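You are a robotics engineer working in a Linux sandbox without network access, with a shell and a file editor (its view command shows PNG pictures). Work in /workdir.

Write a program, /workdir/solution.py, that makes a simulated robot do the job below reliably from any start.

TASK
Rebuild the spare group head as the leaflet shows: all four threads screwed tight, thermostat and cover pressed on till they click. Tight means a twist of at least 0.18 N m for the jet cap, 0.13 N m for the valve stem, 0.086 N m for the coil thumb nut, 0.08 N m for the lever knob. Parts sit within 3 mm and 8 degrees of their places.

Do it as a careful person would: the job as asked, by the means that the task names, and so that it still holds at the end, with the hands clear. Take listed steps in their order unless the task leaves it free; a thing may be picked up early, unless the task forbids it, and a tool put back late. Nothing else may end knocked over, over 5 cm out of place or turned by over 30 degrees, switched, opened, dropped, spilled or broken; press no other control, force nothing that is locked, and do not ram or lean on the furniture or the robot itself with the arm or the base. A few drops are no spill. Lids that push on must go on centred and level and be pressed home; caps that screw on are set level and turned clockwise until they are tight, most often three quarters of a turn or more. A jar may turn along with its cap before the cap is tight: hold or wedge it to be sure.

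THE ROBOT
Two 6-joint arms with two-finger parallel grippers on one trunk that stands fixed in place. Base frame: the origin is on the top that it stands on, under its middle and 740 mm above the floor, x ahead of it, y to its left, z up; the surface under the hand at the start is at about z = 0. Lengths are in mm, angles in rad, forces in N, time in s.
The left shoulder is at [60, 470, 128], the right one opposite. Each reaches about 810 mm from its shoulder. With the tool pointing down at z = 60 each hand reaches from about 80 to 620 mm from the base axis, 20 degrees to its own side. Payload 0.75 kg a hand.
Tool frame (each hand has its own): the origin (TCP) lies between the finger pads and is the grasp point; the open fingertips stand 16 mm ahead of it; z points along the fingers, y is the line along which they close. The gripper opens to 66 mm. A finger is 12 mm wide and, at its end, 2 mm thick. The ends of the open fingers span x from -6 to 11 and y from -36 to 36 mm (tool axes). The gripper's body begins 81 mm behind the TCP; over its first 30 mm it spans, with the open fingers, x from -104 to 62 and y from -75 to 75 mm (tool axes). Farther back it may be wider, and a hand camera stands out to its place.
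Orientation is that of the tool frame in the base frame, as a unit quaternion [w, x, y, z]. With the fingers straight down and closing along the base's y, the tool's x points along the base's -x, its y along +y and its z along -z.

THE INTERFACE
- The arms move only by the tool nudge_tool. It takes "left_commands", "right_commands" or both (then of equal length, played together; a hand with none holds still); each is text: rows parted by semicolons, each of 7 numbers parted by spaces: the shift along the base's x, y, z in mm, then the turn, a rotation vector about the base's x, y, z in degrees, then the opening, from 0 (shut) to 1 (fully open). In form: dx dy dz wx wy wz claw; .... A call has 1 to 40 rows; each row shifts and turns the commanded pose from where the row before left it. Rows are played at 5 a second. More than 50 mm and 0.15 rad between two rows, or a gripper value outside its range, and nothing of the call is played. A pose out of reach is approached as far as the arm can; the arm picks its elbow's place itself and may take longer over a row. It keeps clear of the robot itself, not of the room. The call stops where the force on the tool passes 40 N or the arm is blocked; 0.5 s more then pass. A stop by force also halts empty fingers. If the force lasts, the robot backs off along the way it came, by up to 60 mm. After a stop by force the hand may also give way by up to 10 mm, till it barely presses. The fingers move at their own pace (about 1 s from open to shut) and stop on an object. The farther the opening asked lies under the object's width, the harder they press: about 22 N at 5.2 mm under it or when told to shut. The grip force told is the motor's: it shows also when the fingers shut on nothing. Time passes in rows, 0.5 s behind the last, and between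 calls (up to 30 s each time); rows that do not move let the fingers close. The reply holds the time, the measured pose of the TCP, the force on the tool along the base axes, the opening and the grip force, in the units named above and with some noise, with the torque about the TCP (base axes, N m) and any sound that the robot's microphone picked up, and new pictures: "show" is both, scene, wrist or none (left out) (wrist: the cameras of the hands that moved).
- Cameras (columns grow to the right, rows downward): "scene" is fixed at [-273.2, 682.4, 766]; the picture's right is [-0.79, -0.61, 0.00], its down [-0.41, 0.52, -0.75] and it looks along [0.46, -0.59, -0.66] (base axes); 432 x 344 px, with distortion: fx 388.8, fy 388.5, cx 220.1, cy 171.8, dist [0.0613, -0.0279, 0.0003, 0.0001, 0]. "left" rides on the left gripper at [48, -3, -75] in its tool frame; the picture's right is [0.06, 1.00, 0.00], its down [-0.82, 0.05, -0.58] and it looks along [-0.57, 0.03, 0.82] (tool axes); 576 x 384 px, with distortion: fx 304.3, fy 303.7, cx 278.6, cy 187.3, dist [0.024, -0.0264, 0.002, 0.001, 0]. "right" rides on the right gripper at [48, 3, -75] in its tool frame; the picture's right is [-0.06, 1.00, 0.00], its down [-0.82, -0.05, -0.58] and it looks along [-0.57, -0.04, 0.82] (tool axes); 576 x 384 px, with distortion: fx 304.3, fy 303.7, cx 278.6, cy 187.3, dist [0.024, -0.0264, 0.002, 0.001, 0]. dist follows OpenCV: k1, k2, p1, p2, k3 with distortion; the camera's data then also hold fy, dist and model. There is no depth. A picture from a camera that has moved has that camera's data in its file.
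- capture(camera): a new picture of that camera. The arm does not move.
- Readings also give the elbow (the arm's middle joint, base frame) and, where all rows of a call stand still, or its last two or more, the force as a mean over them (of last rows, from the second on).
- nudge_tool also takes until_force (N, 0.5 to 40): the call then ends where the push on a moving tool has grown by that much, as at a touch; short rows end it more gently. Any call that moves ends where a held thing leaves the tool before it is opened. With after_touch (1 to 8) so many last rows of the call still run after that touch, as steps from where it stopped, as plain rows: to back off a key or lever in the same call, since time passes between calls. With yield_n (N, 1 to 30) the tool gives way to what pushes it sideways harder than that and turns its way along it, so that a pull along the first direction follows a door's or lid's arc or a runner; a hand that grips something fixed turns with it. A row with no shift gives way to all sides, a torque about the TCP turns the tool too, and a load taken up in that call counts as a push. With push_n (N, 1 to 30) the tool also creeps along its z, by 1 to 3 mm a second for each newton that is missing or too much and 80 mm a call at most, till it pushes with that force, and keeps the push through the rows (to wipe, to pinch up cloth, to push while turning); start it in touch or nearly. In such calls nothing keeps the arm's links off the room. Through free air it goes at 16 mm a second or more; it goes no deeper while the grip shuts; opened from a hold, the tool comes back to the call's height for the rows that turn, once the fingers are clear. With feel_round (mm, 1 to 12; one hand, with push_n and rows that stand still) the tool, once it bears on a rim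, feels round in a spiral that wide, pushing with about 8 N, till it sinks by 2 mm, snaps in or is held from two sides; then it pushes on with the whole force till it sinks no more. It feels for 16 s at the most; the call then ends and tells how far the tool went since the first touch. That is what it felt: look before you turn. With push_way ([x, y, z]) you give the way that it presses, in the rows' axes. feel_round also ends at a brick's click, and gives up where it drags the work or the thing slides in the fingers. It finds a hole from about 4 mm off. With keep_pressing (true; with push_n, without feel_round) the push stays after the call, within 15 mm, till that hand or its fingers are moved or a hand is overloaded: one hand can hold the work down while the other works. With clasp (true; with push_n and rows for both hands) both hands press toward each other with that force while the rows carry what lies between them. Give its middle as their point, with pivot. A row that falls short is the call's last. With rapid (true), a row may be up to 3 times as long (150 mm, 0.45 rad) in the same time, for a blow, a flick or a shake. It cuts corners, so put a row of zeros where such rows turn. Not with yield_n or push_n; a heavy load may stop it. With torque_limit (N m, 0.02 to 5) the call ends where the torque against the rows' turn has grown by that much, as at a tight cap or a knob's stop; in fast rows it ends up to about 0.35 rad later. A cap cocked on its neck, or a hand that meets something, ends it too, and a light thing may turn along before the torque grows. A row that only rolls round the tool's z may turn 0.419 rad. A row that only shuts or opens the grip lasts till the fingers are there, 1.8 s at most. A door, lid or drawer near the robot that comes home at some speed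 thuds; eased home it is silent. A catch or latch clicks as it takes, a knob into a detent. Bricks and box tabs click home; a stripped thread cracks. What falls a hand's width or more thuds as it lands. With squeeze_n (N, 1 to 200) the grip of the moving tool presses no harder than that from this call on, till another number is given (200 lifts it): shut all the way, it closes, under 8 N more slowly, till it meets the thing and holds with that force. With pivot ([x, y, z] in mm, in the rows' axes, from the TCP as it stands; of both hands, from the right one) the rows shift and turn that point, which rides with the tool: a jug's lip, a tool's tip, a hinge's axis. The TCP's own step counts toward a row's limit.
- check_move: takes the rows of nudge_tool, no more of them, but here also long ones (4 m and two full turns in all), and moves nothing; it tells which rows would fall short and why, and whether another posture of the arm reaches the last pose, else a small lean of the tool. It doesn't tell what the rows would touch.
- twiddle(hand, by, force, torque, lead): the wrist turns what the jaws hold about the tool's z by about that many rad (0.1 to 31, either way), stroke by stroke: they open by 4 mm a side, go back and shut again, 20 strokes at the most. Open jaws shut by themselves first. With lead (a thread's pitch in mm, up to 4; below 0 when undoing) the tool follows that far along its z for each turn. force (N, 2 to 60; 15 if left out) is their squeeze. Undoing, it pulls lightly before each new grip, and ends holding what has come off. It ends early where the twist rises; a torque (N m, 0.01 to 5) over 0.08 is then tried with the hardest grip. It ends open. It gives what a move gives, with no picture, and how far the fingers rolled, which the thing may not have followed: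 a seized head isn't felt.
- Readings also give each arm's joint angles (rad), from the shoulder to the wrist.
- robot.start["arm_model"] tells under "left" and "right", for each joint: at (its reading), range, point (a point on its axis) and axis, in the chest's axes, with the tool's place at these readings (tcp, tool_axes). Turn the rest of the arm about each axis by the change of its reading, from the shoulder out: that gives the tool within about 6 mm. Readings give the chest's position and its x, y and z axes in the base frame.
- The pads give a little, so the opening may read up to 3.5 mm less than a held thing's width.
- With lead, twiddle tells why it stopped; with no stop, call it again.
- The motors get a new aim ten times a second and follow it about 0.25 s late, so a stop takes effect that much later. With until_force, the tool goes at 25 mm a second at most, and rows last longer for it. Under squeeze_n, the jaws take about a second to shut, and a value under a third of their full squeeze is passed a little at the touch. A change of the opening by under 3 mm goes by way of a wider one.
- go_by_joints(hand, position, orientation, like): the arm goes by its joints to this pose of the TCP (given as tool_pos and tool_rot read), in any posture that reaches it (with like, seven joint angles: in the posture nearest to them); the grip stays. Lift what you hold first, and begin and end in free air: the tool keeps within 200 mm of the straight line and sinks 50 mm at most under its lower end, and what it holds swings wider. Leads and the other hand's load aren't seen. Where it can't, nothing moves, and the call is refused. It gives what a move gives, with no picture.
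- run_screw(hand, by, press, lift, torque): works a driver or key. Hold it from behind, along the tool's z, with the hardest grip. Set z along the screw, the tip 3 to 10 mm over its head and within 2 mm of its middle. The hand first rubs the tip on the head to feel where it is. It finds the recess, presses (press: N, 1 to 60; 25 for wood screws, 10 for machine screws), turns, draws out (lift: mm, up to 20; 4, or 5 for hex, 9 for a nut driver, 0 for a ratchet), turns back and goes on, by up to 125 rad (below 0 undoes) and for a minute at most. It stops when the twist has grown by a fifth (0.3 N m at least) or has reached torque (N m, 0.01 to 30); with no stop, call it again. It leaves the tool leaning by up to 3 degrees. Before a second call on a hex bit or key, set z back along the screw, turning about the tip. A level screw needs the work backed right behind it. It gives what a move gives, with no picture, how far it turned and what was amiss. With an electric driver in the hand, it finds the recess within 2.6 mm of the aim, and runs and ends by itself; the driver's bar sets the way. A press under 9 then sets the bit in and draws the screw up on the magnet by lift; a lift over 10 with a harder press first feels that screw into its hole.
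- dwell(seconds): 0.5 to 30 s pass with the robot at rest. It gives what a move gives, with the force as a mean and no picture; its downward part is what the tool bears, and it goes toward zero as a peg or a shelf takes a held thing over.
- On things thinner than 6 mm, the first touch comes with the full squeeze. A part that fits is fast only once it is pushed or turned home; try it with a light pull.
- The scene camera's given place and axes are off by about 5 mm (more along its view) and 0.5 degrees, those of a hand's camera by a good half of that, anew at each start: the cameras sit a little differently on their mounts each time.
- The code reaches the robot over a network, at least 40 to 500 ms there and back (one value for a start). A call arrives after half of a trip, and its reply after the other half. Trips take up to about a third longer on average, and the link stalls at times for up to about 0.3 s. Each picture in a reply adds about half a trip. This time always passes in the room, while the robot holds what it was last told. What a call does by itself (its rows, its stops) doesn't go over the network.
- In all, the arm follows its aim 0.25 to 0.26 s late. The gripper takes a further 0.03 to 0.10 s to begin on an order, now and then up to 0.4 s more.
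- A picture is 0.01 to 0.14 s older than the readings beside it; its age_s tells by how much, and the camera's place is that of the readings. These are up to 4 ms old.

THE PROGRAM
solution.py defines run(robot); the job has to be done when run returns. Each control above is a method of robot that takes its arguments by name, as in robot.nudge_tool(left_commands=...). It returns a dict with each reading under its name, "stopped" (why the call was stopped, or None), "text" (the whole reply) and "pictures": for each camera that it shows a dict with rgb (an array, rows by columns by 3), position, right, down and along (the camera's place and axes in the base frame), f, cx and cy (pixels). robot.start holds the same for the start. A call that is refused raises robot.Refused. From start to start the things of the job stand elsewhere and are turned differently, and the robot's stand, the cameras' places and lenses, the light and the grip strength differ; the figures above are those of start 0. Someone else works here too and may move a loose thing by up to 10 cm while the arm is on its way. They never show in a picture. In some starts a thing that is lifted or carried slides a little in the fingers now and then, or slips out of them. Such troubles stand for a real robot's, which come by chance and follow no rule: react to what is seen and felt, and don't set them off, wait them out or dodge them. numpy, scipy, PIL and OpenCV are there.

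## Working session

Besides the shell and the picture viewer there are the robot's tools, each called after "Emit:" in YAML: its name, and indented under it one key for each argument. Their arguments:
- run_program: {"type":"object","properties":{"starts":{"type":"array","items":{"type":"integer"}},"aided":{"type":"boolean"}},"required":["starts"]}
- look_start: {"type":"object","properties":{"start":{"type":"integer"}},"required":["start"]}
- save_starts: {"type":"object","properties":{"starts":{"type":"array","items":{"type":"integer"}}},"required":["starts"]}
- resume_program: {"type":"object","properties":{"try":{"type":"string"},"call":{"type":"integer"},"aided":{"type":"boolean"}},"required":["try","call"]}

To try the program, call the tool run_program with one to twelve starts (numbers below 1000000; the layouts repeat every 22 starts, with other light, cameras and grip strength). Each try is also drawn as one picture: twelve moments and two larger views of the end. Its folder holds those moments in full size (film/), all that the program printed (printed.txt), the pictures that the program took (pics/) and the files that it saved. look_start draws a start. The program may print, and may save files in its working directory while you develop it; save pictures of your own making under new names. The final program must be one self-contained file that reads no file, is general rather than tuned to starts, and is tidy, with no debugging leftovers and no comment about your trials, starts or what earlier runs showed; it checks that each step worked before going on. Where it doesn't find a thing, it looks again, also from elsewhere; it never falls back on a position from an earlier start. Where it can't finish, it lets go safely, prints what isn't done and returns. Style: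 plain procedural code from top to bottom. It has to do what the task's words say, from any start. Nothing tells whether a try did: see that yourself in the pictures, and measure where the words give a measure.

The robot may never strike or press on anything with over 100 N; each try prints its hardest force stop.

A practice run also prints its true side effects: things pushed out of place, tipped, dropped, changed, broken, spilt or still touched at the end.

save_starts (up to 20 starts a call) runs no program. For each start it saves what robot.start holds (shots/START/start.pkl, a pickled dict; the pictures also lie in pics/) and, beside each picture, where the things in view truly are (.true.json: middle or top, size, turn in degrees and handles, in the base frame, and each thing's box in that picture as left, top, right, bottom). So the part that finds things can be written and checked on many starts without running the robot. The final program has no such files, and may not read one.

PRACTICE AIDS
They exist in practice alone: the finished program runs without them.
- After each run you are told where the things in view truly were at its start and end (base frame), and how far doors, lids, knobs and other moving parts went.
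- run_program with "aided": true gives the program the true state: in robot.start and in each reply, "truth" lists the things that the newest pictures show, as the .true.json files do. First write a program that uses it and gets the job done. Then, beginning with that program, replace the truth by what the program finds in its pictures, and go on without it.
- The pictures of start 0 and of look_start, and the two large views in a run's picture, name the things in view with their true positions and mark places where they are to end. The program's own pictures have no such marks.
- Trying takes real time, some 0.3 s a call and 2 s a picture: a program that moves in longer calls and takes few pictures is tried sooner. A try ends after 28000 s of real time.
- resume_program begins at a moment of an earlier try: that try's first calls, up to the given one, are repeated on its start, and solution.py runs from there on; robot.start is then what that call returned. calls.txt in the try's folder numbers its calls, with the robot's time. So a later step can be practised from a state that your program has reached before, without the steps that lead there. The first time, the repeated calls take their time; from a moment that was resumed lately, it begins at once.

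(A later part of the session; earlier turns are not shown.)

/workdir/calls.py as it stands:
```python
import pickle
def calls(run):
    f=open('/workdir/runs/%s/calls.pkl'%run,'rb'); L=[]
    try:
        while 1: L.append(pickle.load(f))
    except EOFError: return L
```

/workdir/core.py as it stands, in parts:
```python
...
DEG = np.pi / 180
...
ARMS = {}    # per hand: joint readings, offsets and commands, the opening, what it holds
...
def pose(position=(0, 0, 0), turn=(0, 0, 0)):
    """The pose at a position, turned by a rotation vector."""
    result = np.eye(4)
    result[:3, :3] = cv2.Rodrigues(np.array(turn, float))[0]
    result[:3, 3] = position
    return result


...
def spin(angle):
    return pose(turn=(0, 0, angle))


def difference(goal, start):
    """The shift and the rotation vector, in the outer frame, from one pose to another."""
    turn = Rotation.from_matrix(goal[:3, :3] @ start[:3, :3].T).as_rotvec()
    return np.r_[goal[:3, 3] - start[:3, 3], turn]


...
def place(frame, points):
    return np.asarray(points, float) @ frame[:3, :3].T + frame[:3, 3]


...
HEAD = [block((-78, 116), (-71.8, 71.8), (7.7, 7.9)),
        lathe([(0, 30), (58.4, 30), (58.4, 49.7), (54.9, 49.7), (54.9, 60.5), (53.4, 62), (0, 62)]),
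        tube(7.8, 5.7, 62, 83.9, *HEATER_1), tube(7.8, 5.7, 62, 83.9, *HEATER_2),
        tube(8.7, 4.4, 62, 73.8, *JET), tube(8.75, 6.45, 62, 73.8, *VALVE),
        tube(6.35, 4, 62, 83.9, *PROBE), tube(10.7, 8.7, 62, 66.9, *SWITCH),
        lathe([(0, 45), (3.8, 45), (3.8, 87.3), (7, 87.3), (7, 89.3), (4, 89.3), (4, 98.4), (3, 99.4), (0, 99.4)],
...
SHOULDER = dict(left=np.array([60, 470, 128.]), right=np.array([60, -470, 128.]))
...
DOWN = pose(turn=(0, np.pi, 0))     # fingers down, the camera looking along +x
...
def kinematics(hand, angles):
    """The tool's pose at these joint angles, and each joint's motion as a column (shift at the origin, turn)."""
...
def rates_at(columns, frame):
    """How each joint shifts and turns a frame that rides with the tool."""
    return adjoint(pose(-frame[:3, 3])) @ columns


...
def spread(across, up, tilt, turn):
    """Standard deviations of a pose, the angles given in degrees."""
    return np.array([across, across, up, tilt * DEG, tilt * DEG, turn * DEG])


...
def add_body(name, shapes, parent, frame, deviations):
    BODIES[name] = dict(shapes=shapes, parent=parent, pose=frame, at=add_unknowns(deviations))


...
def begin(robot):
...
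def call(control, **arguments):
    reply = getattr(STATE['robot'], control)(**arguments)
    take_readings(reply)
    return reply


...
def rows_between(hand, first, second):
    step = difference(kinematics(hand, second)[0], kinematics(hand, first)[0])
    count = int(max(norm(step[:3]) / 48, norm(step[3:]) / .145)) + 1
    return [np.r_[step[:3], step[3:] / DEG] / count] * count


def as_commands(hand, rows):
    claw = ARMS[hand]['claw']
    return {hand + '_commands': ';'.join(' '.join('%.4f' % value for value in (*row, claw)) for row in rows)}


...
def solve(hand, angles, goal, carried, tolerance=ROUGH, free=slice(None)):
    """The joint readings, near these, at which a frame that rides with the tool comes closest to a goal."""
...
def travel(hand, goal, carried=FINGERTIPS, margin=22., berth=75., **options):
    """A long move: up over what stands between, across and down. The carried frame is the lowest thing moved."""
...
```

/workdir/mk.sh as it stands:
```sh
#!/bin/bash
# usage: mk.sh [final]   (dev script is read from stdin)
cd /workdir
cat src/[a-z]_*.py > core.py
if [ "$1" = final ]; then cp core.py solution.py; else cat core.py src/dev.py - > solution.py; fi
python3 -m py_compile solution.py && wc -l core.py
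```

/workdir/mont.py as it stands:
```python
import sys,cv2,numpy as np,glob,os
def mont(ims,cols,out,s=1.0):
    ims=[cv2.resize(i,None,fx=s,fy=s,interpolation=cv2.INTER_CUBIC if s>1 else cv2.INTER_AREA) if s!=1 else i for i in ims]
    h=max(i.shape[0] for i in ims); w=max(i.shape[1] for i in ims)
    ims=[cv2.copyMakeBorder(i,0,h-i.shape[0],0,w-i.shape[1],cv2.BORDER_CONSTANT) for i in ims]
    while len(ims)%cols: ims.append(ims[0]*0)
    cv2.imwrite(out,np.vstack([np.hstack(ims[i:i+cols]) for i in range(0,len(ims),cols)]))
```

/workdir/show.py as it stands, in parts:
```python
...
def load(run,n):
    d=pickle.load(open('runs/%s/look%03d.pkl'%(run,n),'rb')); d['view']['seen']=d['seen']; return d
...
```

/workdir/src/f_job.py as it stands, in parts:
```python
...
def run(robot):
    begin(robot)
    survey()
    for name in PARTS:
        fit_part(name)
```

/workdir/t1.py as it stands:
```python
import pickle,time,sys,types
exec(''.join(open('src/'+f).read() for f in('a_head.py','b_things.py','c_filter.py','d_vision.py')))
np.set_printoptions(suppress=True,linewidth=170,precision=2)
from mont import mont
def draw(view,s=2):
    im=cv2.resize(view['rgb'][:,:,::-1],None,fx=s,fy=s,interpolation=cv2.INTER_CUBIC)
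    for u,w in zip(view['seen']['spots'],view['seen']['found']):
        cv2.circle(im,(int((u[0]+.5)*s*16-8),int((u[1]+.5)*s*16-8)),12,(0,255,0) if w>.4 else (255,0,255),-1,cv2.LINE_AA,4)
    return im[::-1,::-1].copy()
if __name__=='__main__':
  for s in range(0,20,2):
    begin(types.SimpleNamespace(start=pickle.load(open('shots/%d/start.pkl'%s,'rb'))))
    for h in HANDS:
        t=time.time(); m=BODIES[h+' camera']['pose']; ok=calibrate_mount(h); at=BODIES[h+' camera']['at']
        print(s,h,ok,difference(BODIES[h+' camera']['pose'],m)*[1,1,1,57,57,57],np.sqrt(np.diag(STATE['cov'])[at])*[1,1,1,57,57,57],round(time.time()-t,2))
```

```bash
cd /workdir; python3 - <<'E'
import pickle,numpy as np
np.set_printoptions(suppress=True,linewidth=220,precision=1,formatter={'float':lambda x:'%5.1f'%x})
o=pickle.load(open('runs/009_start0/steps.pkl','rb')); q0=o[0][4]; c0=o[0][2]
for j,d,aim,a,b in o[:73]: print(j,'%3d'%d,'cmd',1000*(aim-c0),'q',1000*(b-q0))
E
```

```text
4   0 cmd [  0.0   0.0   0.0   0.0   0.0   0.0] q [  0.0   0.0   0.0   0.0   0.0   0.0]
4   5 cmd [  0.0   0.0   0.0   0.0   5.0   0.0] q [ -0.2   0.9   1.0   0.4   0.1  -0.1]
4   5 cmd [  0.0   0.0   0.0   0.0  10.0   0.0] q [  0.9   2.4   0.9   0.6   7.4  -2.7]
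4   5 cmd [  0.0   0.0   0.0   0.0  15.0   0.0] q [  1.4   2.8   2.0   0.4   7.6  -3.6]
4   5 cmd [  0.0   0.0   0.0   0.0  20.0   0.0] q [  2.2   4.2   0.5  -1.0  18.0  -2.0]
4   2 cmd [  0.0   0.0   0.0   0.0  22.0   0.0] q [  2.4   4.4   0.6  -0.9  18.0  -1.9]
4   2 cmd [  0.0   0.0   0.0   0.0  24.0   0.0] q [  3.1   4.9   0.3  -1.8  19.3  -1.5]
4   2 cmd [  0.0   0.0   0.0   0.0  26.0   0.0] q [  3.0   5.5   1.8  -2.1  19.7  -1.6]
4   2 cmd [  0.0   0.0   0.0   0.0  28.0   0.0] q [  3.3   5.6   3.0  -1.5  19.9  -1.5]
4   2 cmd [  0.0   0.0   0.0   0.0  30.0   0.0] q [  3.3   5.4   4.8  -1.0  19.9  -1.5]
4   0 cmd [  0.0   0.0   0.0   0.0  30.0   0.0] q [  3.1   5.2   6.3  -0.7  20.6  -1.6]
4   0 cmd [  0.0   0.0   0.0   0.0  30.0   0.0] q [  2.8   5.0   7.7   0.4  20.2  -1.8]
4  -3 cmd [  0.0   0.0   0.0   0.0  27.0   0.0] q [  3.0   5.6   7.1   0.4  19.7  -1.8]
4  -3 cmd [  0.0   0.0   0.0   0.0  24.0   0.0] q [  3.0   6.3   5.7   0.4  20.6  -1.7]
4  -3 cmd [  0.0   0.0   0.0   0.0  21.0   0.0] q [  3.5   6.4   6.0   0.6  20.0  -1.5]
4  -3 cmd [  0.0   0.0   0.0   0.0  18.0   0.0] q [  3.8   5.8   5.5   0.8  21.0  -1.4]
4  -3 cmd [  0.0   0.0   0.0   0.0  15.0   0.0] q [  4.8   6.2   4.5  -3.6  14.7  -1.9]
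4  -3 cmd [  0.0   0.0   0.0   0.0  12.0   0.0] q [  5.0   6.9   4.0  -3.5  14.7  -1.8]
4  -3 cmd [  0.0   0.0   0.0   0.0   9.0   0.0] q [  5.2   7.0   3.6  -3.4  14.7  -1.7]
4  -3 cmd [  0.0   0.0   0.0   0.0   6.0   0.0] q [  5.3   7.4   4.0  -3.2   4.4  -1.8]
4  15 cmd [  0.0   0.0   0.0   0.0  21.0   0.0] q [  4.9   7.4   4.1  -1.8  21.1  -2.0]
4 -15 cmd [  0.0   0.0   0.0   0.0   6.0   0.0] q [  4.9   7.3   2.8  -1.1  12.1  -2.1]
4  15 cmd [  0.0   0.0   0.0   0.0  21.0   0.0] q [  5.1   7.5   2.8  -1.7  13.6  -1.9]
4 -15 cmd [  0.0   0.0   0.0   0.0   6.0   0.0] q [  4.9   8.5   2.4  -0.4   4.2  -2.1]
4   0 cmd [  0.0   0.0   0.0   0.0   6.0   0.0] q [  4.9   8.6   2.2  -0.4   4.1  -2.1]
4   0 cmd [  0.0   0.0   0.0   0.0   6.0   0.0] q [  5.3   8.8   1.6  -1.4   3.9  -1.9]
3   5 cmd [  0.0   0.0   0.0   5.0   6.0   0.0] q [  5.3   8.8   1.6  -1.4   3.9  -1.9]
3   5 cmd [  0.0   0.0   0.0  10.0   6.0   0.0] q [  5.1   9.5   0.8   7.5   6.2  -1.3]
3   2 cmd [  0.0   0.0   0.0  12.0   6.0   0.0] q [  4.7   9.6   0.8   8.5   6.1  -1.5]
3   2 cmd [  0.0   0.0   0.0  14.0   6.0   0.0] q [  4.6  10.0   0.8   8.9   6.4  -1.6]
3   2 cmd [  0.0   0.0   0.0  16.0   6.0   0.0] q [  4.8   9.3   2.2  13.9   3.6  -1.9]
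3  -2 cmd [  0.0   0.0   0.0  14.0   6.0   0.0] q [  4.7   9.8   2.3  13.6   4.3  -1.9]
3  -2 cmd [  0.0   0.0   0.0  12.0   6.0   0.0] q [  4.4  10.0   3.1  14.7   4.5  -2.1]
3  -2 cmd [  0.0   0.0   0.0  10.0   6.0   0.0] q [  4.3  10.2   3.6  14.7   4.2  -2.1]
3  -2 cmd [  0.0   0.0   0.0   8.0   6.0   0.0] q [  4.0  10.4   3.6  14.8   4.1  -2.3]
3  -2 cmd [  0.0   0.0   0.0   6.0   6.0   0.0] q [  3.7  10.4   3.6  14.9   4.1  -1.8]
3  -2 cmd [  0.0   0.0   0.0   4.0   6.0   0.0] q [  4.1  10.5   3.9   3.2   2.4  -1.5]
3  -2 cmd [  0.0   0.0   0.0   2.0   6.0   0.0] q [  3.9  10.8   4.1   3.6   2.8  -1.6]
3  10 cmd [  0.0   0.0   0.0  12.0   6.0   0.0] q [  4.0  10.8   5.5   8.9   1.8  -1.9]
3 -10 cmd [  0.0   0.0   0.0   2.0   6.0   0.0] q [  3.0  10.8   5.5   8.8   1.8  -3.5]
2  10 cmd [  0.0   0.0  10.0   2.0   6.0   0.0] q [  3.1  10.1  16.3   2.3   0.2  -3.0]
2  10 cmd [  0.0   0.0  20.0   2.0   6.0   0.0] q [  3.2  10.7  22.9   2.4  -0.9  -3.0]
2   2 cmd [  0.0   0.0  22.0   2.0   6.0   0.0] q [  2.7  10.7  24.3   2.7  -1.1  -3.2]
2   2 cmd [  0.0   0.0  24.0   2.0   6.0   0.0] q [  2.8  10.4  25.8   3.2  -1.1  -3.2]
2   2 cmd [  0.0   0.0  26.0   2.0   6.0   0.0] q [  3.3  10.5  27.1   3.2   0.7  -3.0]
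2   2 cmd [  0.0   0.0  28.0   2.0   6.0   0.0] q [  3.6  10.2  28.5   3.8   1.9  -2.9]
2   2 cmd [  0.0   0.0  30.0   2.0   6.0   0.0] q [  3.3  10.0  30.8   4.1   0.7  -3.1]
2   2 cmd [  0.0   0.0  32.0   2.0   6.0   0.0] q [  3.5  10.2  33.9   3.3   0.9  -2.9]
2  -5 cmd [  0.0   0.0  27.0   2.0   6.0   0.0] q [  3.6  10.2  33.7   3.3   0.9  -2.9]
2  -5 cmd [  0.0   0.0  22.0   2.0   6.0   0.0] q [  3.2  10.2  32.0   2.1   2.9  -4.2]
2  -5 cmd [  0.0   0.0  17.0   2.0   6.0   0.0] q [  3.1  10.8  26.1   1.7   6.1  -4.2]
2  -5 cmd [  0.0   0.0  12.0   2.0   6.0   0.0] q [  3.6  10.2  19.1   1.9   7.1  -4.0]
2  -5 cmd [  0.0   0.0   7.0   2.0   6.0   0.0] q [  3.7  10.5  17.4   2.1   6.7  -4.0]
2  -2 cmd [  0.0   0.0   5.0   2.0   6.0   0.0] q [  3.6  10.3  13.7   2.4   6.8  -4.0]
2  -2 cmd [  0.0   0.0   3.0   2.0   6.0   0.0] q [  3.5  10.9  10.7   0.7   7.4  -3.9]
2  -2 cmd [  0.0   0.0   1.0   2.0   6.0   0.0] q [  3.3  10.7   9.7   0.9   6.8  -4.0]
2  -2 cmd [  0.0   0.0  -1.0   2.0   6.0   0.0] q [  3.4  10.7   8.9   0.9   6.8  -4.0]
2   0 cmd [  0.0   0.0  -1.0   2.0   6.0   0.0] q [  3.1  10.8   8.0   1.5   6.3  -4.1]
2   0 cmd [  0.0   0.0  -1.0   2.0   6.0   0.0] q [  3.6  10.8   7.1   1.7   6.2  -3.9]
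0   5 cmd [  5.0   0.0  -1.0   2.0   6.0   0.0] q [  4.8  10.7   7.6   2.6   5.9  -3.5]
0   5 cmd [ 10.0   0.0  -1.0   2.0   6.0   0.0] q [ 10.8  11.3   7.9   1.4   0.5  -2.2]
0   1 cmd [ 11.0   0.0  -1.0   2.0   6.0   0.0] q [ 11.3  11.4   7.9   1.6   0.4  -1.9]
0   1 cmd [ 12.0   0.0  -1.0   2.0   6.0   0.0] q [ 12.2  10.6   8.0   2.0  -0.0  -1.6]
0   1 cmd [ 13.0   0.0  -1.0   2.0   6.0   0.0] q [ 13.7  10.6   7.8   2.1  -0.0  -0.9]
0   1 cmd [ 14.0   0.0  -1.0   2.0   6.0   0.0] q [ 14.5  10.6   7.5   2.0  -0.1  -1.8]
0  -2 cmd [ 12.0   0.0  -1.0   2.0   6.0   0.0] q [ 14.4  10.3   7.6   3.1   0.3  -1.9]
0  -2 cmd [ 10.0   0.0  -1.0   2.0   6.0   0.0] q [ 14.5  10.3   7.3   2.9   2.6  -1.9]
0  -2 cmd [  8.0   0.0  -1.0   2.0   6.0   0.0] q [ 14.4  10.7   5.7   2.9   4.3  -1.9]
0  -2 cmd [  6.0   0.0  -1.0   2.0   6.0   0.0] q [ 12.3  10.2   5.3   3.0   4.6  -1.6]
0  -2 cmd [  4.0   0.0  -1.0   2.0   6.0   0.0] q [ 10.7  10.4   5.1   2.9   4.5  -3.4]
0  -2 cmd [  2.0   0.0  -1.0   2.0   6.0   0.0] q [  9.5  10.9   4.0   2.2   7.3  -3.9]
0  -2 cmd [ -0.0   0.0  -1.0   2.0   6.0   0.0] q [  7.1  10.7   2.8   2.1   7.8  -3.7]
0  -2 cmd [ -2.0   0.0  -1.0   2.0   6.0   0.0] q [  5.3  10.5   3.1   2.3   8.0  -3.2]
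```

```bash
cd /workdir; ./mk.sh <<'E'
def script(robot):
    begin(robot); h='left'; arm=ARMS[h]; out=[]
    add_body('head', HEAD, None, pose((155, 30, 0), (0, 0, -np.pi / 2)), spread(25, .1, .03, 15))
    travel(h,pose((150,20,150))@spin(-np.pi/2)@DOWN)
    def step(j,d,w):
        aim=arm['command'].copy(); aim[j]+=d/1000; mid=aim.copy(); mid[5]+=w*DEG
        rows=rows_between(h,arm['command'],mid)+rows_between(h,mid,aim)+[np.zeros(6)]
        call('nudge_tool',**as_commands(h,rows)); arm['command']=aim; out.append((j,d,w,aim,arm['angles']))
    for w in (3,0,-6):
        for j,seq in ((4,[0,0,0,5,5,2,2,2,2,2,2,0,0,-5,-5,-2,-2,-2,-2,-2,-2,5]),(1,[20,10,10,10,0,0,-20,-20,-20,-20,-10,0,20,20]),(2,[10,5,2,2,2,0,-10,-5,-2,-2,-2,0]),(0,[5,5,2,2,-5,-5,-2,-2])):
            for d in seq: step(j,d,w)
    pickle.dump(out,open('steps.pkl','wb'))
E
```

```text
1059 core.py
```

Emit:
run_program:
  starts: [0]

```text
start 0: the program ran to its end; ended at 212 s after 169 calls; force stops 0; side effects: none; picture: runs/011_start0/film.png
truly, at the start (base frame, mm): spare group head middle [143.0, 5.0, 50.0], turned -90.0 degrees; red seal middle [12.0, 239.0, 17.0], turned -90.0 degrees; red seal middle [12.0, 187.0, 17.0], turned -90.0 degrees; brass jet middle [12.0, 291.0, 19.0], turned -90.0 degrees; mesh strainer middle [12.0, 343.0, 16.0], turned -90.0 degrees; valve plunger middle [68.0, 291.0, 25.0], turned -90.0 degrees; valve spring middle [68.0, 239.0, 15.0], turned -90.0 degrees; heater cartridge middle [124.0, 343.0, 27.0], turned -90.0 degrees; heater cartridge middle [124.0, 291.0, 27.0], turned -90.0 degrees; temperature probe middle [124.0, 239.0, 28.0], turned -90.0 degrees; chrome jacket middle [220.0, -245.0, 48.0], turned -90.0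 degrees; jet cap middle [68.0, 343.0, 23.0], turned -90.0 degrees; valve stem middle [68.0, 187.0, 38.0], turned -90.0 degrees; safety thermostat middle [124.0, 187.0, 18.0], turned -90.0 degrees; coil thumb nut middle [190.0, 210.0, 14.0], turned -90.0 degrees; group cover middle [62.0, -231.0, 25.0], turned -90.0 degrees
truly, at the end (base frame, mm): spare group head middle [143.0, 5.0, 50.0], turned -90.0 degrees; red seal middle [12.0, 239.0, 17.0], turned -90.0 degrees; red seal middle [12.0, 187.0, 17.0], turned -90.0 degrees; brass jet middle [12.0, 291.0, 19.0], turned -90.0 degrees; mesh strainer middle [12.0, 343.0, 16.0], turned -90.0 degrees; valve plunger middle [68.0, 291.0, 25.0], turned -90.0 degrees; valve spring middle [68.0, 239.0, 15.0], turned -90.0 degrees; heater cartridge middle [124.0, 343.0, 27.0], turned -90.0 degrees; heater cartridge middle [124.0, 291.0, 27.0], turned -90.0 degrees; temperature probe middle [124.0, 239.0, 28.0], turned -90.0 degrees; thick washer middle [190.0, 270.0, 17.0], turned -90.0 degrees; chrome jacket middle [220.0, -245.0, 48.0], turned -90.0 degrees; jet cap middle [68.0, 343.0, 23.0], turned -90.0 degrees; valve stem middle [68.0, 187.0, 38.0], turned -90.0 degrees; safety thermostat middle [124.0, 187.0, 18.0], turned -90.0 degrees; coil thumb nut middle [190.0, 210.0, 14.0], turned -90.0 degrees
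```

```bash
cd /workdir; python3 - <<'E'
import pickle,numpy as np
np.set_printoptions(suppress=True,linewidth=220,precision=1,formatter={'float':lambda x:'%5.1f'%x})
o=pickle.load(open('runs/011_start0/steps.pkl','rb')); n=len(o)//3; c0=o[0][3]
for i in range(n): print(o[i][0],'%3d'%o[i][1],*[1000*(o[i+k*n][4]-o[i+k*n][3]) for k in range(3)])
E
```

```text
4   0 [ -4.1  -3.3  11.4   6.4  -5.2  -1.7] [ -0.6   3.5   9.3   6.7  -3.3  -2.6] [ -0.1   2.4   8.1   4.5  -2.1 -10.5]
4   0 [ -3.8  -2.9  11.7   6.4 -10.0   0.7] [ -0.7   3.5   9.6   6.7  -3.9  -2.7] [ -0.1   2.7   8.2   4.3  -2.3 -10.0]
4   0 [ -3.6  -1.3  11.0   4.8  -4.4   6.1] [ -1.0   3.6   9.8   6.7  -3.9  -2.2] [ -0.1   2.9   8.3   4.2  -2.4  -6.5]
4   5 [ -3.7  -0.9  10.0   5.9  -7.5  -2.7] [ -1.1   3.7   9.8   6.5  -9.0  -2.8] [ -0.5   3.1   8.5   4.3  -5.2  -7.8]
4   5 [ -2.4  -0.6   9.8   4.9  -6.9   2.5] [ -1.9   4.1   9.2   6.6  -8.8  -3.8] [ -1.3   2.6   9.6   4.9  -6.9  -6.4]
4   2 [ -3.0  -0.4   9.1   6.7  -6.0   4.6] [ -1.9   4.1   9.5   6.6 -10.8  -3.8] [ -0.9   2.7   9.7   4.5  -5.7  -6.7]
4   2 [ -3.0   0.1   8.3   7.1  -6.9   3.4] [ -2.3   4.1   9.7   7.6 -12.8  -4.0] [ -1.0   3.1  12.3   4.4 -10.5  -9.1]
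4   2 [ -2.7   0.6   8.6   4.8  -5.8   0.1] [ -1.9   4.2  10.0   4.5  -5.7  -3.7] [ -1.2   3.2  13.0   4.4  -9.5  -5.7]
4   2 [ -3.0   0.5   9.0   6.8  -7.2   1.1] [ -1.9   4.3  10.1   4.5  -7.8  -3.7] [ -1.1   3.4  13.4   4.4 -11.5  -5.7]
4   2 [ -2.8   0.7   9.3   7.2  -8.7  -1.2] [ -1.9   4.0  11.1   4.5 -10.4  -3.7] [ -1.3   3.1  13.5   4.7  -5.7 -11.1]
4   2 [ -3.4   0.7   9.3   6.9  -5.5  -0.2] [ -1.8   4.3  11.5   4.6 -12.5  -3.6] [ -1.2   3.0  13.4   4.4  -8.2  -5.7]
4   0 [ -3.4   0.8   9.4   6.9  -5.6  -0.2] [ -2.2   4.4  12.6   4.9 -12.4  -3.8] [ -1.2   3.2  13.6   4.6  -7.7 -10.5]
4   0 [ -3.3   1.0   9.5   6.8  -5.7   3.3] [ -2.2   4.6  13.0   4.9 -12.5  -3.8] [ -1.3   3.3  13.8   4.6  -7.7 -10.5]
4  -5 [ -3.2   1.2   9.4   6.8  -0.8   3.3] [ -2.0   4.6  13.0   4.9  -7.4  -3.8] [ -2.0   3.6  13.1   6.4  -8.3  -7.3]
4  -5 [ -1.5   1.8   9.0   2.7  -6.1   3.0] [ -2.2   4.6  12.7   4.9  -2.5  -3.8] [ -1.6   3.8  13.2   4.6  -8.8  -9.4]
4  -2 [ -1.2   2.0   9.2   2.6  -4.2   3.7] [ -1.8   4.6  11.8   2.2  -0.9  -3.6] [ -1.4   3.5  13.1   4.3  -6.6 -10.5]
4  -2 [ -1.3   2.4   8.8   2.7  -2.2   6.0] [ -1.6   4.8  11.6   2.5  -3.3  -3.5] [ -1.5   4.2  11.5   4.4  -3.5 -11.1]
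4  -2 [ -1.4   2.5   8.7   2.9  -0.3   6.6] [ -1.8   4.7  11.4   2.7  -2.3  -3.6] [ -1.5   4.3  11.3   4.8  -6.8  -4.7]
4  -2 [ -1.3   3.1   7.6   2.6   2.1   3.6] [ -2.1   4.9  10.7   3.3  -2.2  -3.7] [ -1.6   4.4  11.2   5.0  -4.9  -3.0]
4  -2 [ -1.0   2.9   9.1   3.0  -7.8   7.8] [ -2.1   5.4   9.5   3.3   0.3  -3.7] [ -1.7   4.4  10.9   5.1  -2.9  -9.5]
4  -2 [ -1.1   2.9   9.3   3.0  -5.8   3.1] [ -1.9   5.3  10.6   4.0  -7.0  -3.7] [ -1.3   4.7   9.9   3.0  -5.6 -10.5]
4   5 [ -1.2   2.8  10.0   4.4  -5.8   3.1] [ -2.0   4.8  11.7   4.0 -12.6  -3.7] [ -1.5   4.4  10.8   2.9  -9.1  -5.8]
1  20 [ -1.2  -3.0  10.0   2.8  -7.6  -2.8] [ -1.9  -8.7  10.9   4.0 -11.0  -3.7] [ -1.6  -7.0  11.3   4.6  -8.8  -9.4]
1  10 [ -1.7  -2.6   9.8   2.6  -7.6   1.7] [ -1.3  -3.1  11.4   4.0  -8.9  -3.4] [ -1.6  -3.5  11.4   4.6  -5.4 -11.2]
1  10 [ -1.8  -3.1   9.5   3.5  -6.6   1.6] [ -1.8  -3.8  11.5   4.7  -8.9  -3.7] [ -1.6  -8.3  11.0   4.5  -5.7 -10.6]
1  10 [ -2.1  -3.4   9.7   4.0  -5.9   2.6] [ -1.8  -9.1  11.5   4.5  -9.2  -3.7] [ -1.8  -5.9  13.3   4.8 -11.1  -6.1]
1   0 [ -2.5  -3.2   9.7   6.5  -5.9   4.1] [ -1.6  -8.4  12.0   4.3  -8.5  -3.6] [ -2.2  -5.2  14.1   5.4 -11.3  -7.4]
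1   0 [ -2.5  -2.8   9.4   6.1  -3.3   2.9] [ -1.5  -8.0  13.1   4.2  -8.1  -3.5] [ -1.8  -4.6  13.3   4.9  -8.5  -8.4]
1 -20 [ -1.5  17.1   9.5   4.5  -6.3   3.5] [ -1.5  12.1  13.4   4.8  -8.6  -3.6] [ -1.7  14.8  13.1   4.9  -5.2  -7.8]
1 -20 [ -1.5  34.5   9.2   5.8  -6.3   3.4] [ -1.3  31.2  13.6   4.9  -7.3  -3.5] [ -1.6  26.1  12.7   3.2  -9.0  -7.6]
1 -20 [ -1.2  27.2  10.3   4.2  -9.1   4.8] [ -1.9  31.3  12.6   6.3  -6.2  -3.8] [ -1.3  28.1  13.0   3.9  -7.3  -5.8]
1 -20 [ -0.9  31.4   9.8   3.9  -5.8   7.8] [ -1.2  34.9  11.4   3.2  -5.6  -3.3] [ -1.2  29.5  13.0   4.2  -7.9  -4.6]
1 -10 [ -1.5  32.6   9.8   4.9  -3.8   0.5] [ -1.5  34.9  11.0   3.3  -5.6  -3.5] [ -1.2  30.8  12.8   4.7  -5.5 -10.5]
1   0 [ -1.6  29.4   9.9   3.1  -4.1   4.7] [ -1.2  34.0  10.8   2.9  -5.7  -3.3] [ -1.3  25.5  13.4   3.3  -8.6  -7.5]
1  20 [ -1.6   8.9  10.5   4.3  -7.2   1.1] [ -1.3  14.1  10.2   4.7  -5.2  -3.4] [ -1.2   4.6  13.4   3.5  -8.2  -4.6]
1  20 [ -1.8  -0.9   9.4   4.6  -4.0   4.6] [ -1.5  -5.9  10.3   4.9  -7.5  -3.5] [ -1.6  -7.3  13.0   4.7  -5.2  -9.4]
2  10 [ -1.6  -0.4   8.0   4.0  -7.7  -3.0] [ -1.4  -5.1   3.5   4.5  -7.1  -3.4] [ -1.1  -2.4   3.2   4.2  -4.9  -2.8]
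2   5 [ -1.5  -0.9   9.5   3.3  -9.2  -0.6] [ -1.5  -4.7   0.2   4.4  -7.7  -3.5] [ -1.4  -2.8   6.3   4.3  -7.7  -5.8]
2   2 [ -1.6  -0.6   8.2   4.3  -8.8   1.7] [ -1.5  -4.3   2.8   4.4  -7.3  -3.5] [ -2.0  -2.1   5.1   2.9  -7.6  -9.5]
2   2 [ -1.8  -0.2   6.2   4.4  -7.2  -3.1] [ -1.5  -4.0   1.5   4.4  -7.4  -3.5] [ -2.6  -1.9   8.5   4.2  -7.3 -11.6]
2   2 [ -1.7   0.1   8.2   4.2  -7.8   2.8] [ -1.4  -2.4   0.8   4.7  -5.8  -3.5] [ -2.7  -2.1   7.8   4.4  -8.0  -9.9]
2   0 [ -2.2   0.3   8.5   6.2  -6.7  -1.0] [ -1.7  -2.7   2.1   5.1  -5.9  -3.6] [ -2.7  -2.3  10.3   6.5  -7.3 -12.9]
2 -10 [ -1.6   0.6  13.7   5.3  -3.6   2.8] [ -1.5  -0.2  10.9   4.4  -5.6  -3.5] [ -2.8  -1.7  19.6   6.5  -7.2 -10.0]
2  -5 [ -1.9   0.7  16.8   4.1  -7.6   4.5] [ -1.5  -0.3  11.5   4.6  -3.9  -3.5] [ -2.6  -0.8  22.3   3.1  -7.3  -9.8]
2  -2 [ -2.0   0.9  12.5   4.3  -2.9   1.5] [ -1.5  -0.0  13.2   4.7  -4.2  -3.5] [ -2.8  -0.7  22.7   2.6  -7.9  -9.9]
2  -2 [ -1.9   1.3  13.1   4.3  -2.4   6.3] [ -1.4   0.2  14.5   4.7  -3.9  -3.5] [ -2.6  -0.3  14.3   5.6  -3.2  -7.5]
2  -2 [ -1.0   1.7  14.5   7.7  -6.0  -2.9] [ -1.2  -0.0  11.0   4.3  -0.7  -3.4] [ -2.3  -0.7  16.2   4.7  -4.2  -7.3]
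2   0 [ -0.8   2.3  13.4   6.6  -5.6  -2.7] [ -1.2   0.9   9.4   4.3   0.1  -3.4] [ -1.7  -0.1  14.7   4.2  -3.7  -5.9]
0   5 [ -5.7   2.2  13.2   6.8  -5.6  -0.3] [ -3.7   1.1   9.3   4.5  -0.1  -2.9] [ -3.6  -0.1  14.6   4.3  -3.8  -5.8]
0   5 [ -4.6   1.7  12.5   6.5  -5.0   3.4] [ -4.8   0.6   9.0   4.4  -0.8  -2.5] [ -3.8   0.2  13.5   4.5  -3.1  -9.7]
0   2 [ -4.6   2.8  10.9   6.9  -4.2   1.9] [ -4.7   1.3   8.4   4.5  -0.3  -2.8] [ -4.6   1.0  13.3   5.0  -3.4  -6.9]
0   2 [ -4.4   2.2  11.7   6.5  -3.7   0.4] [ -5.0   1.6   8.2   4.7  -0.5  -2.1] [ -3.9   1.3  12.6   5.0  -3.7  -5.8]
0  -5 [ -2.0   3.0   9.4   6.6  -2.9  -3.6] [ -0.0   1.7   8.0   4.7  -0.7  -2.1] [  0.4   1.4  11.8   5.5  -3.4  -7.2]
0  -5 [ -1.6   3.0   9.4   6.8  -2.9  -0.2] [  0.0   2.1   7.8   4.5  -0.6  -3.6] [ -0.2   1.5  11.6   5.3  -3.5  -7.2]
0  -2 [ -0.9   3.1   8.5   6.7  -2.1   2.7] [ -0.5   2.3   7.3   4.3  -0.8  -4.0] [  0.2   1.4  11.2   5.2  -3.5  -7.9]
0  -2 [ -0.2   3.3   9.2   6.6  -3.2  -2.5] [ -0.2   2.2   7.8   5.0  -2.3  -4.2] [  0.5   1.2  11.5   5.0  -3.4 -11.6]
```

```bash
cd /workdir; export OPENBLAS_NUM_THREADS=1; cat > sagfit.py <<'E'
import sys
from t1 import *
from calls import *
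np.set_printoptions(suppress=True,linewidth=220,precision=1,formatter={'float':lambda x:'%6.1f'%x})
def feats(h,q):
    T,c=kinematics(h,q); W=place(T,[0,0,-199.85]); q2=q.copy()
    E=SHOULDER[h]+(spin((-1 if h=='left' else 1)*q[0]) @ pose(turn=(0,q[1],0)))[:3,:3]@[59.5,0,300]
    t=lambda p:-rates_at(c,pose(p))[2]
    e=t(E); e[2:]=0; w=t(W); w[4:]=0
    return np.array([e/100,w/100,(t(T[:3,3])-t(W))/100,(t(place(T,[100,0,0]))-t(T[:3,3]))/100,np.ones(6)]).T
def data(run,h,lim=1e9):
    L=calls(run); st=int(run.split('start')[1]); out=[]
    import os
    q0=L[0][4][h]['command']; C=kinematics(h,q0)[0]; qc=q0.copy(); prev=q0
    for c in L:
        if c[0]>lim or c[3]['stopped'] or 'out of reach' in c[3]['text'] or c[1]=='twiddle': break
        k=c[2].get(h+'_commands'); q=c[4][h]['angles']
        if k:
            hist=[qc.copy()]
            for row in k.split(';'):
                v=np.array(row.split(),float); p=C[:3,3]+v[:3]; C=pose(turn=v[3:6]*DEG)@C; C[:3,3]=p
                for _ in range(4): T,cc=kinematics(h,qc); qc=qc+np.linalg.solve(rates_at(cc,T),difference(C,T))
                hist.append(qc.copy())
            hist=np.array(hist); side=np.zeros(6)
            for a,b in zip(hist,hist[1:]): side=np.clip(side+(b-a)/np.array([.004,.02,.007,.005,.005,.005]),-1,1)
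            moved=(abs(q-prev)>.008)&(abs(side)>.99)
            T,cc=kinematics(h,qc); Ji=inv(rates_at(cc,T)); B=np.c_[Ji[:,:3]*1000,Ji[:,3:]@T[:3,:3]]
            if c[3][h+'_ft_force'][2]<4: out.append((c[0],1000*(q-qc),side,moved,B,feats(h,q),q))
        prev=q
    return out
if __name__=='__main__':
    sets=[(a.split(':')[0],a.split(':')[1]) for a in sys.argv[1:]]; D=[data(r,h) for r,h in sets]; n=len(D); A=[];y=[];J=[];I=[]
    for i,d in enumerate(D):
        for no,e,side,moved,B,F,q in d:
            for j in np.flatnonzero(moved):
                row=np.zeros(6*n+6*7); row[6*i:6*i+6]=B[j]; o=6*n+7*j; row[o:o+5]=F[j]; row[o+5]=-side[j]; row[o+6]=-side[j]*(F[j,1]); A.append(row); y.append(e[j]); J.append(j); I.append((i,no))
    A=np.array(A); y=np.array(y); J=np.array(J); pr=np.r_[np.tile([8,8,8,20,20,20],n),np.tile([10,10,20,20,5,10,3],6)]; w=np.ones(len(y))/3
    for _ in range(5):
        x=np.linalg.solve(A.T@(A*w[:,None]**2)+np.diag(1/pr**2),A.T@(y*w**2)); r=y-A@x; sd=np.array([1.48*np.median(abs(r[J==j])) for j in range(6)]); w=1/np.sqrt(sd[J]**2+(r/2)**2)
    for s,o,d in zip(sets,x[:6*n].reshape(-1,6),D): print(s,len(d),o)
    print('elbow wrist tool-z tool-x const | half half*load'); print(x[6*n:].reshape(6,7)); print('sd',sd,'rms',np.array([r[J==j].std() for j in range(6)]),np.bincount(J))
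E
python3 sagfit.py 008_start0:left 009_start0:left 010_start0:left 010_start5:left 011_start0:left 010_start0:right 010_start5:right; python3 - <<'E'
import pickle
for s in (0,5,3):
    st=pickle.load(open('/workdir/shots/%d/start.pkl'%s,'rb')); print([st[h+k] for h in('left','right') for k in('_tool_pos','_tool_rot')])
E
```

```text
('008_start0', 'left') 65 [   0.4   -0.0    3.1    2.5  -12.9    1.4]
('009_start0', 'left') 93 [  -0.4    2.1    1.1    2.0   -4.0   -0.0]
('010_start0', 'left') 20 [  -0.3    0.2    2.6    3.0  -15.2   -0.0]
('010_start5', 'left') 16 [  -1.2    2.7    3.1    5.0   -7.3   -1.0]
('011_start0', 'left') 169 [   0.8    1.9    1.2   -0.0   -8.7    3.3]
('010_start0', 'right') 5 [   1.6   -0.5    4.9   -1.1  -14.8    6.2]
('010_start5', 'right') 5 [   1.5   -2.4    5.2    4.7  -18.2    2.6]
elbow wrist tool-z tool-x const | half half*load
[[   0.0    0.0    0.0    0.0    1.3    4.0    0.0]
 [  -0.3    6.4   -7.1    1.8   -2.4    5.1    3.0]
 [   0.0   -0.1   -7.0    1.1    3.1    2.3    1.8]
 [   0.0   -0.0   15.7    0.5    1.0   -0.3    0.0]
 [   0.0    0.0   -5.4   -1.5    1.0    3.1    0.0]
 [   0.0    0.0    0.0   -8.4    0.3    3.4    0.0]]
sd [   1.1    2.8    4.1    2.6    3.2    1.9] rms [   1.9    2.9    3.2    2.0    3.8    2.3] [13 66 50 12 69 26]
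[[303.0, 396.7, 266.4], [-0.004, 0.0, 1.0, 0.002], [395.7, -470.4, 204.7], [-0.005, -0.002, 1.0, -0.001]]
[[285.8, 306.0, 338.6], [-0.002, 0.001, 1.0, 0.002], [395.9, -470.3, 204.9], [-0.004, -0.001, 1.0, 0.001]]
[[324.0, 455.3, 319.1], [-0.003, 0.001, 1.0, 0.0], [395.8, -470.8, 204.6], [-0.005, -0.001, 1.0, -0.001]]
```

```bash
cd /workdir && ls && wc -l src/*.py && cat mk.sh
```

```text
__pycache__
ba0.py
calls.py
core.py
df2.py
dimfit.py
fake.py
ffit.py
ffit2.py
geo.py
head_fit.pkl
jl.py
kfit.py
kin0.py
lib0.py
mat_fit.pkl
meas.py
mhead.py
mhead2.py
mk.sh
mmat.py
mont.py
pics
plot.py
runs
sagfit.py
shots
show.py
solution.py
src
start0
t1.py
t2.py
t3.py
v
vis0.py
x1.py
  172 src/a_head.py
  123 src/b_things.py
  122 src/c_filter.py
  176 src/d_vision.py
   79 src/dev.py
  228 src/e_motion.py
  238 src/f_job.py
 1138 total
#!/bin/bash
# usage: mk.sh [final]   (dev script is read from stdin)
cd /workdir
cat src/[a-z]_*.py > core.py
if [ "$1" = final ]; then cp core.py solution.py; else cat core.py src/dev.py - > solution.py; fi
python3 -m py_compile solution.py && wc -l core.py
```

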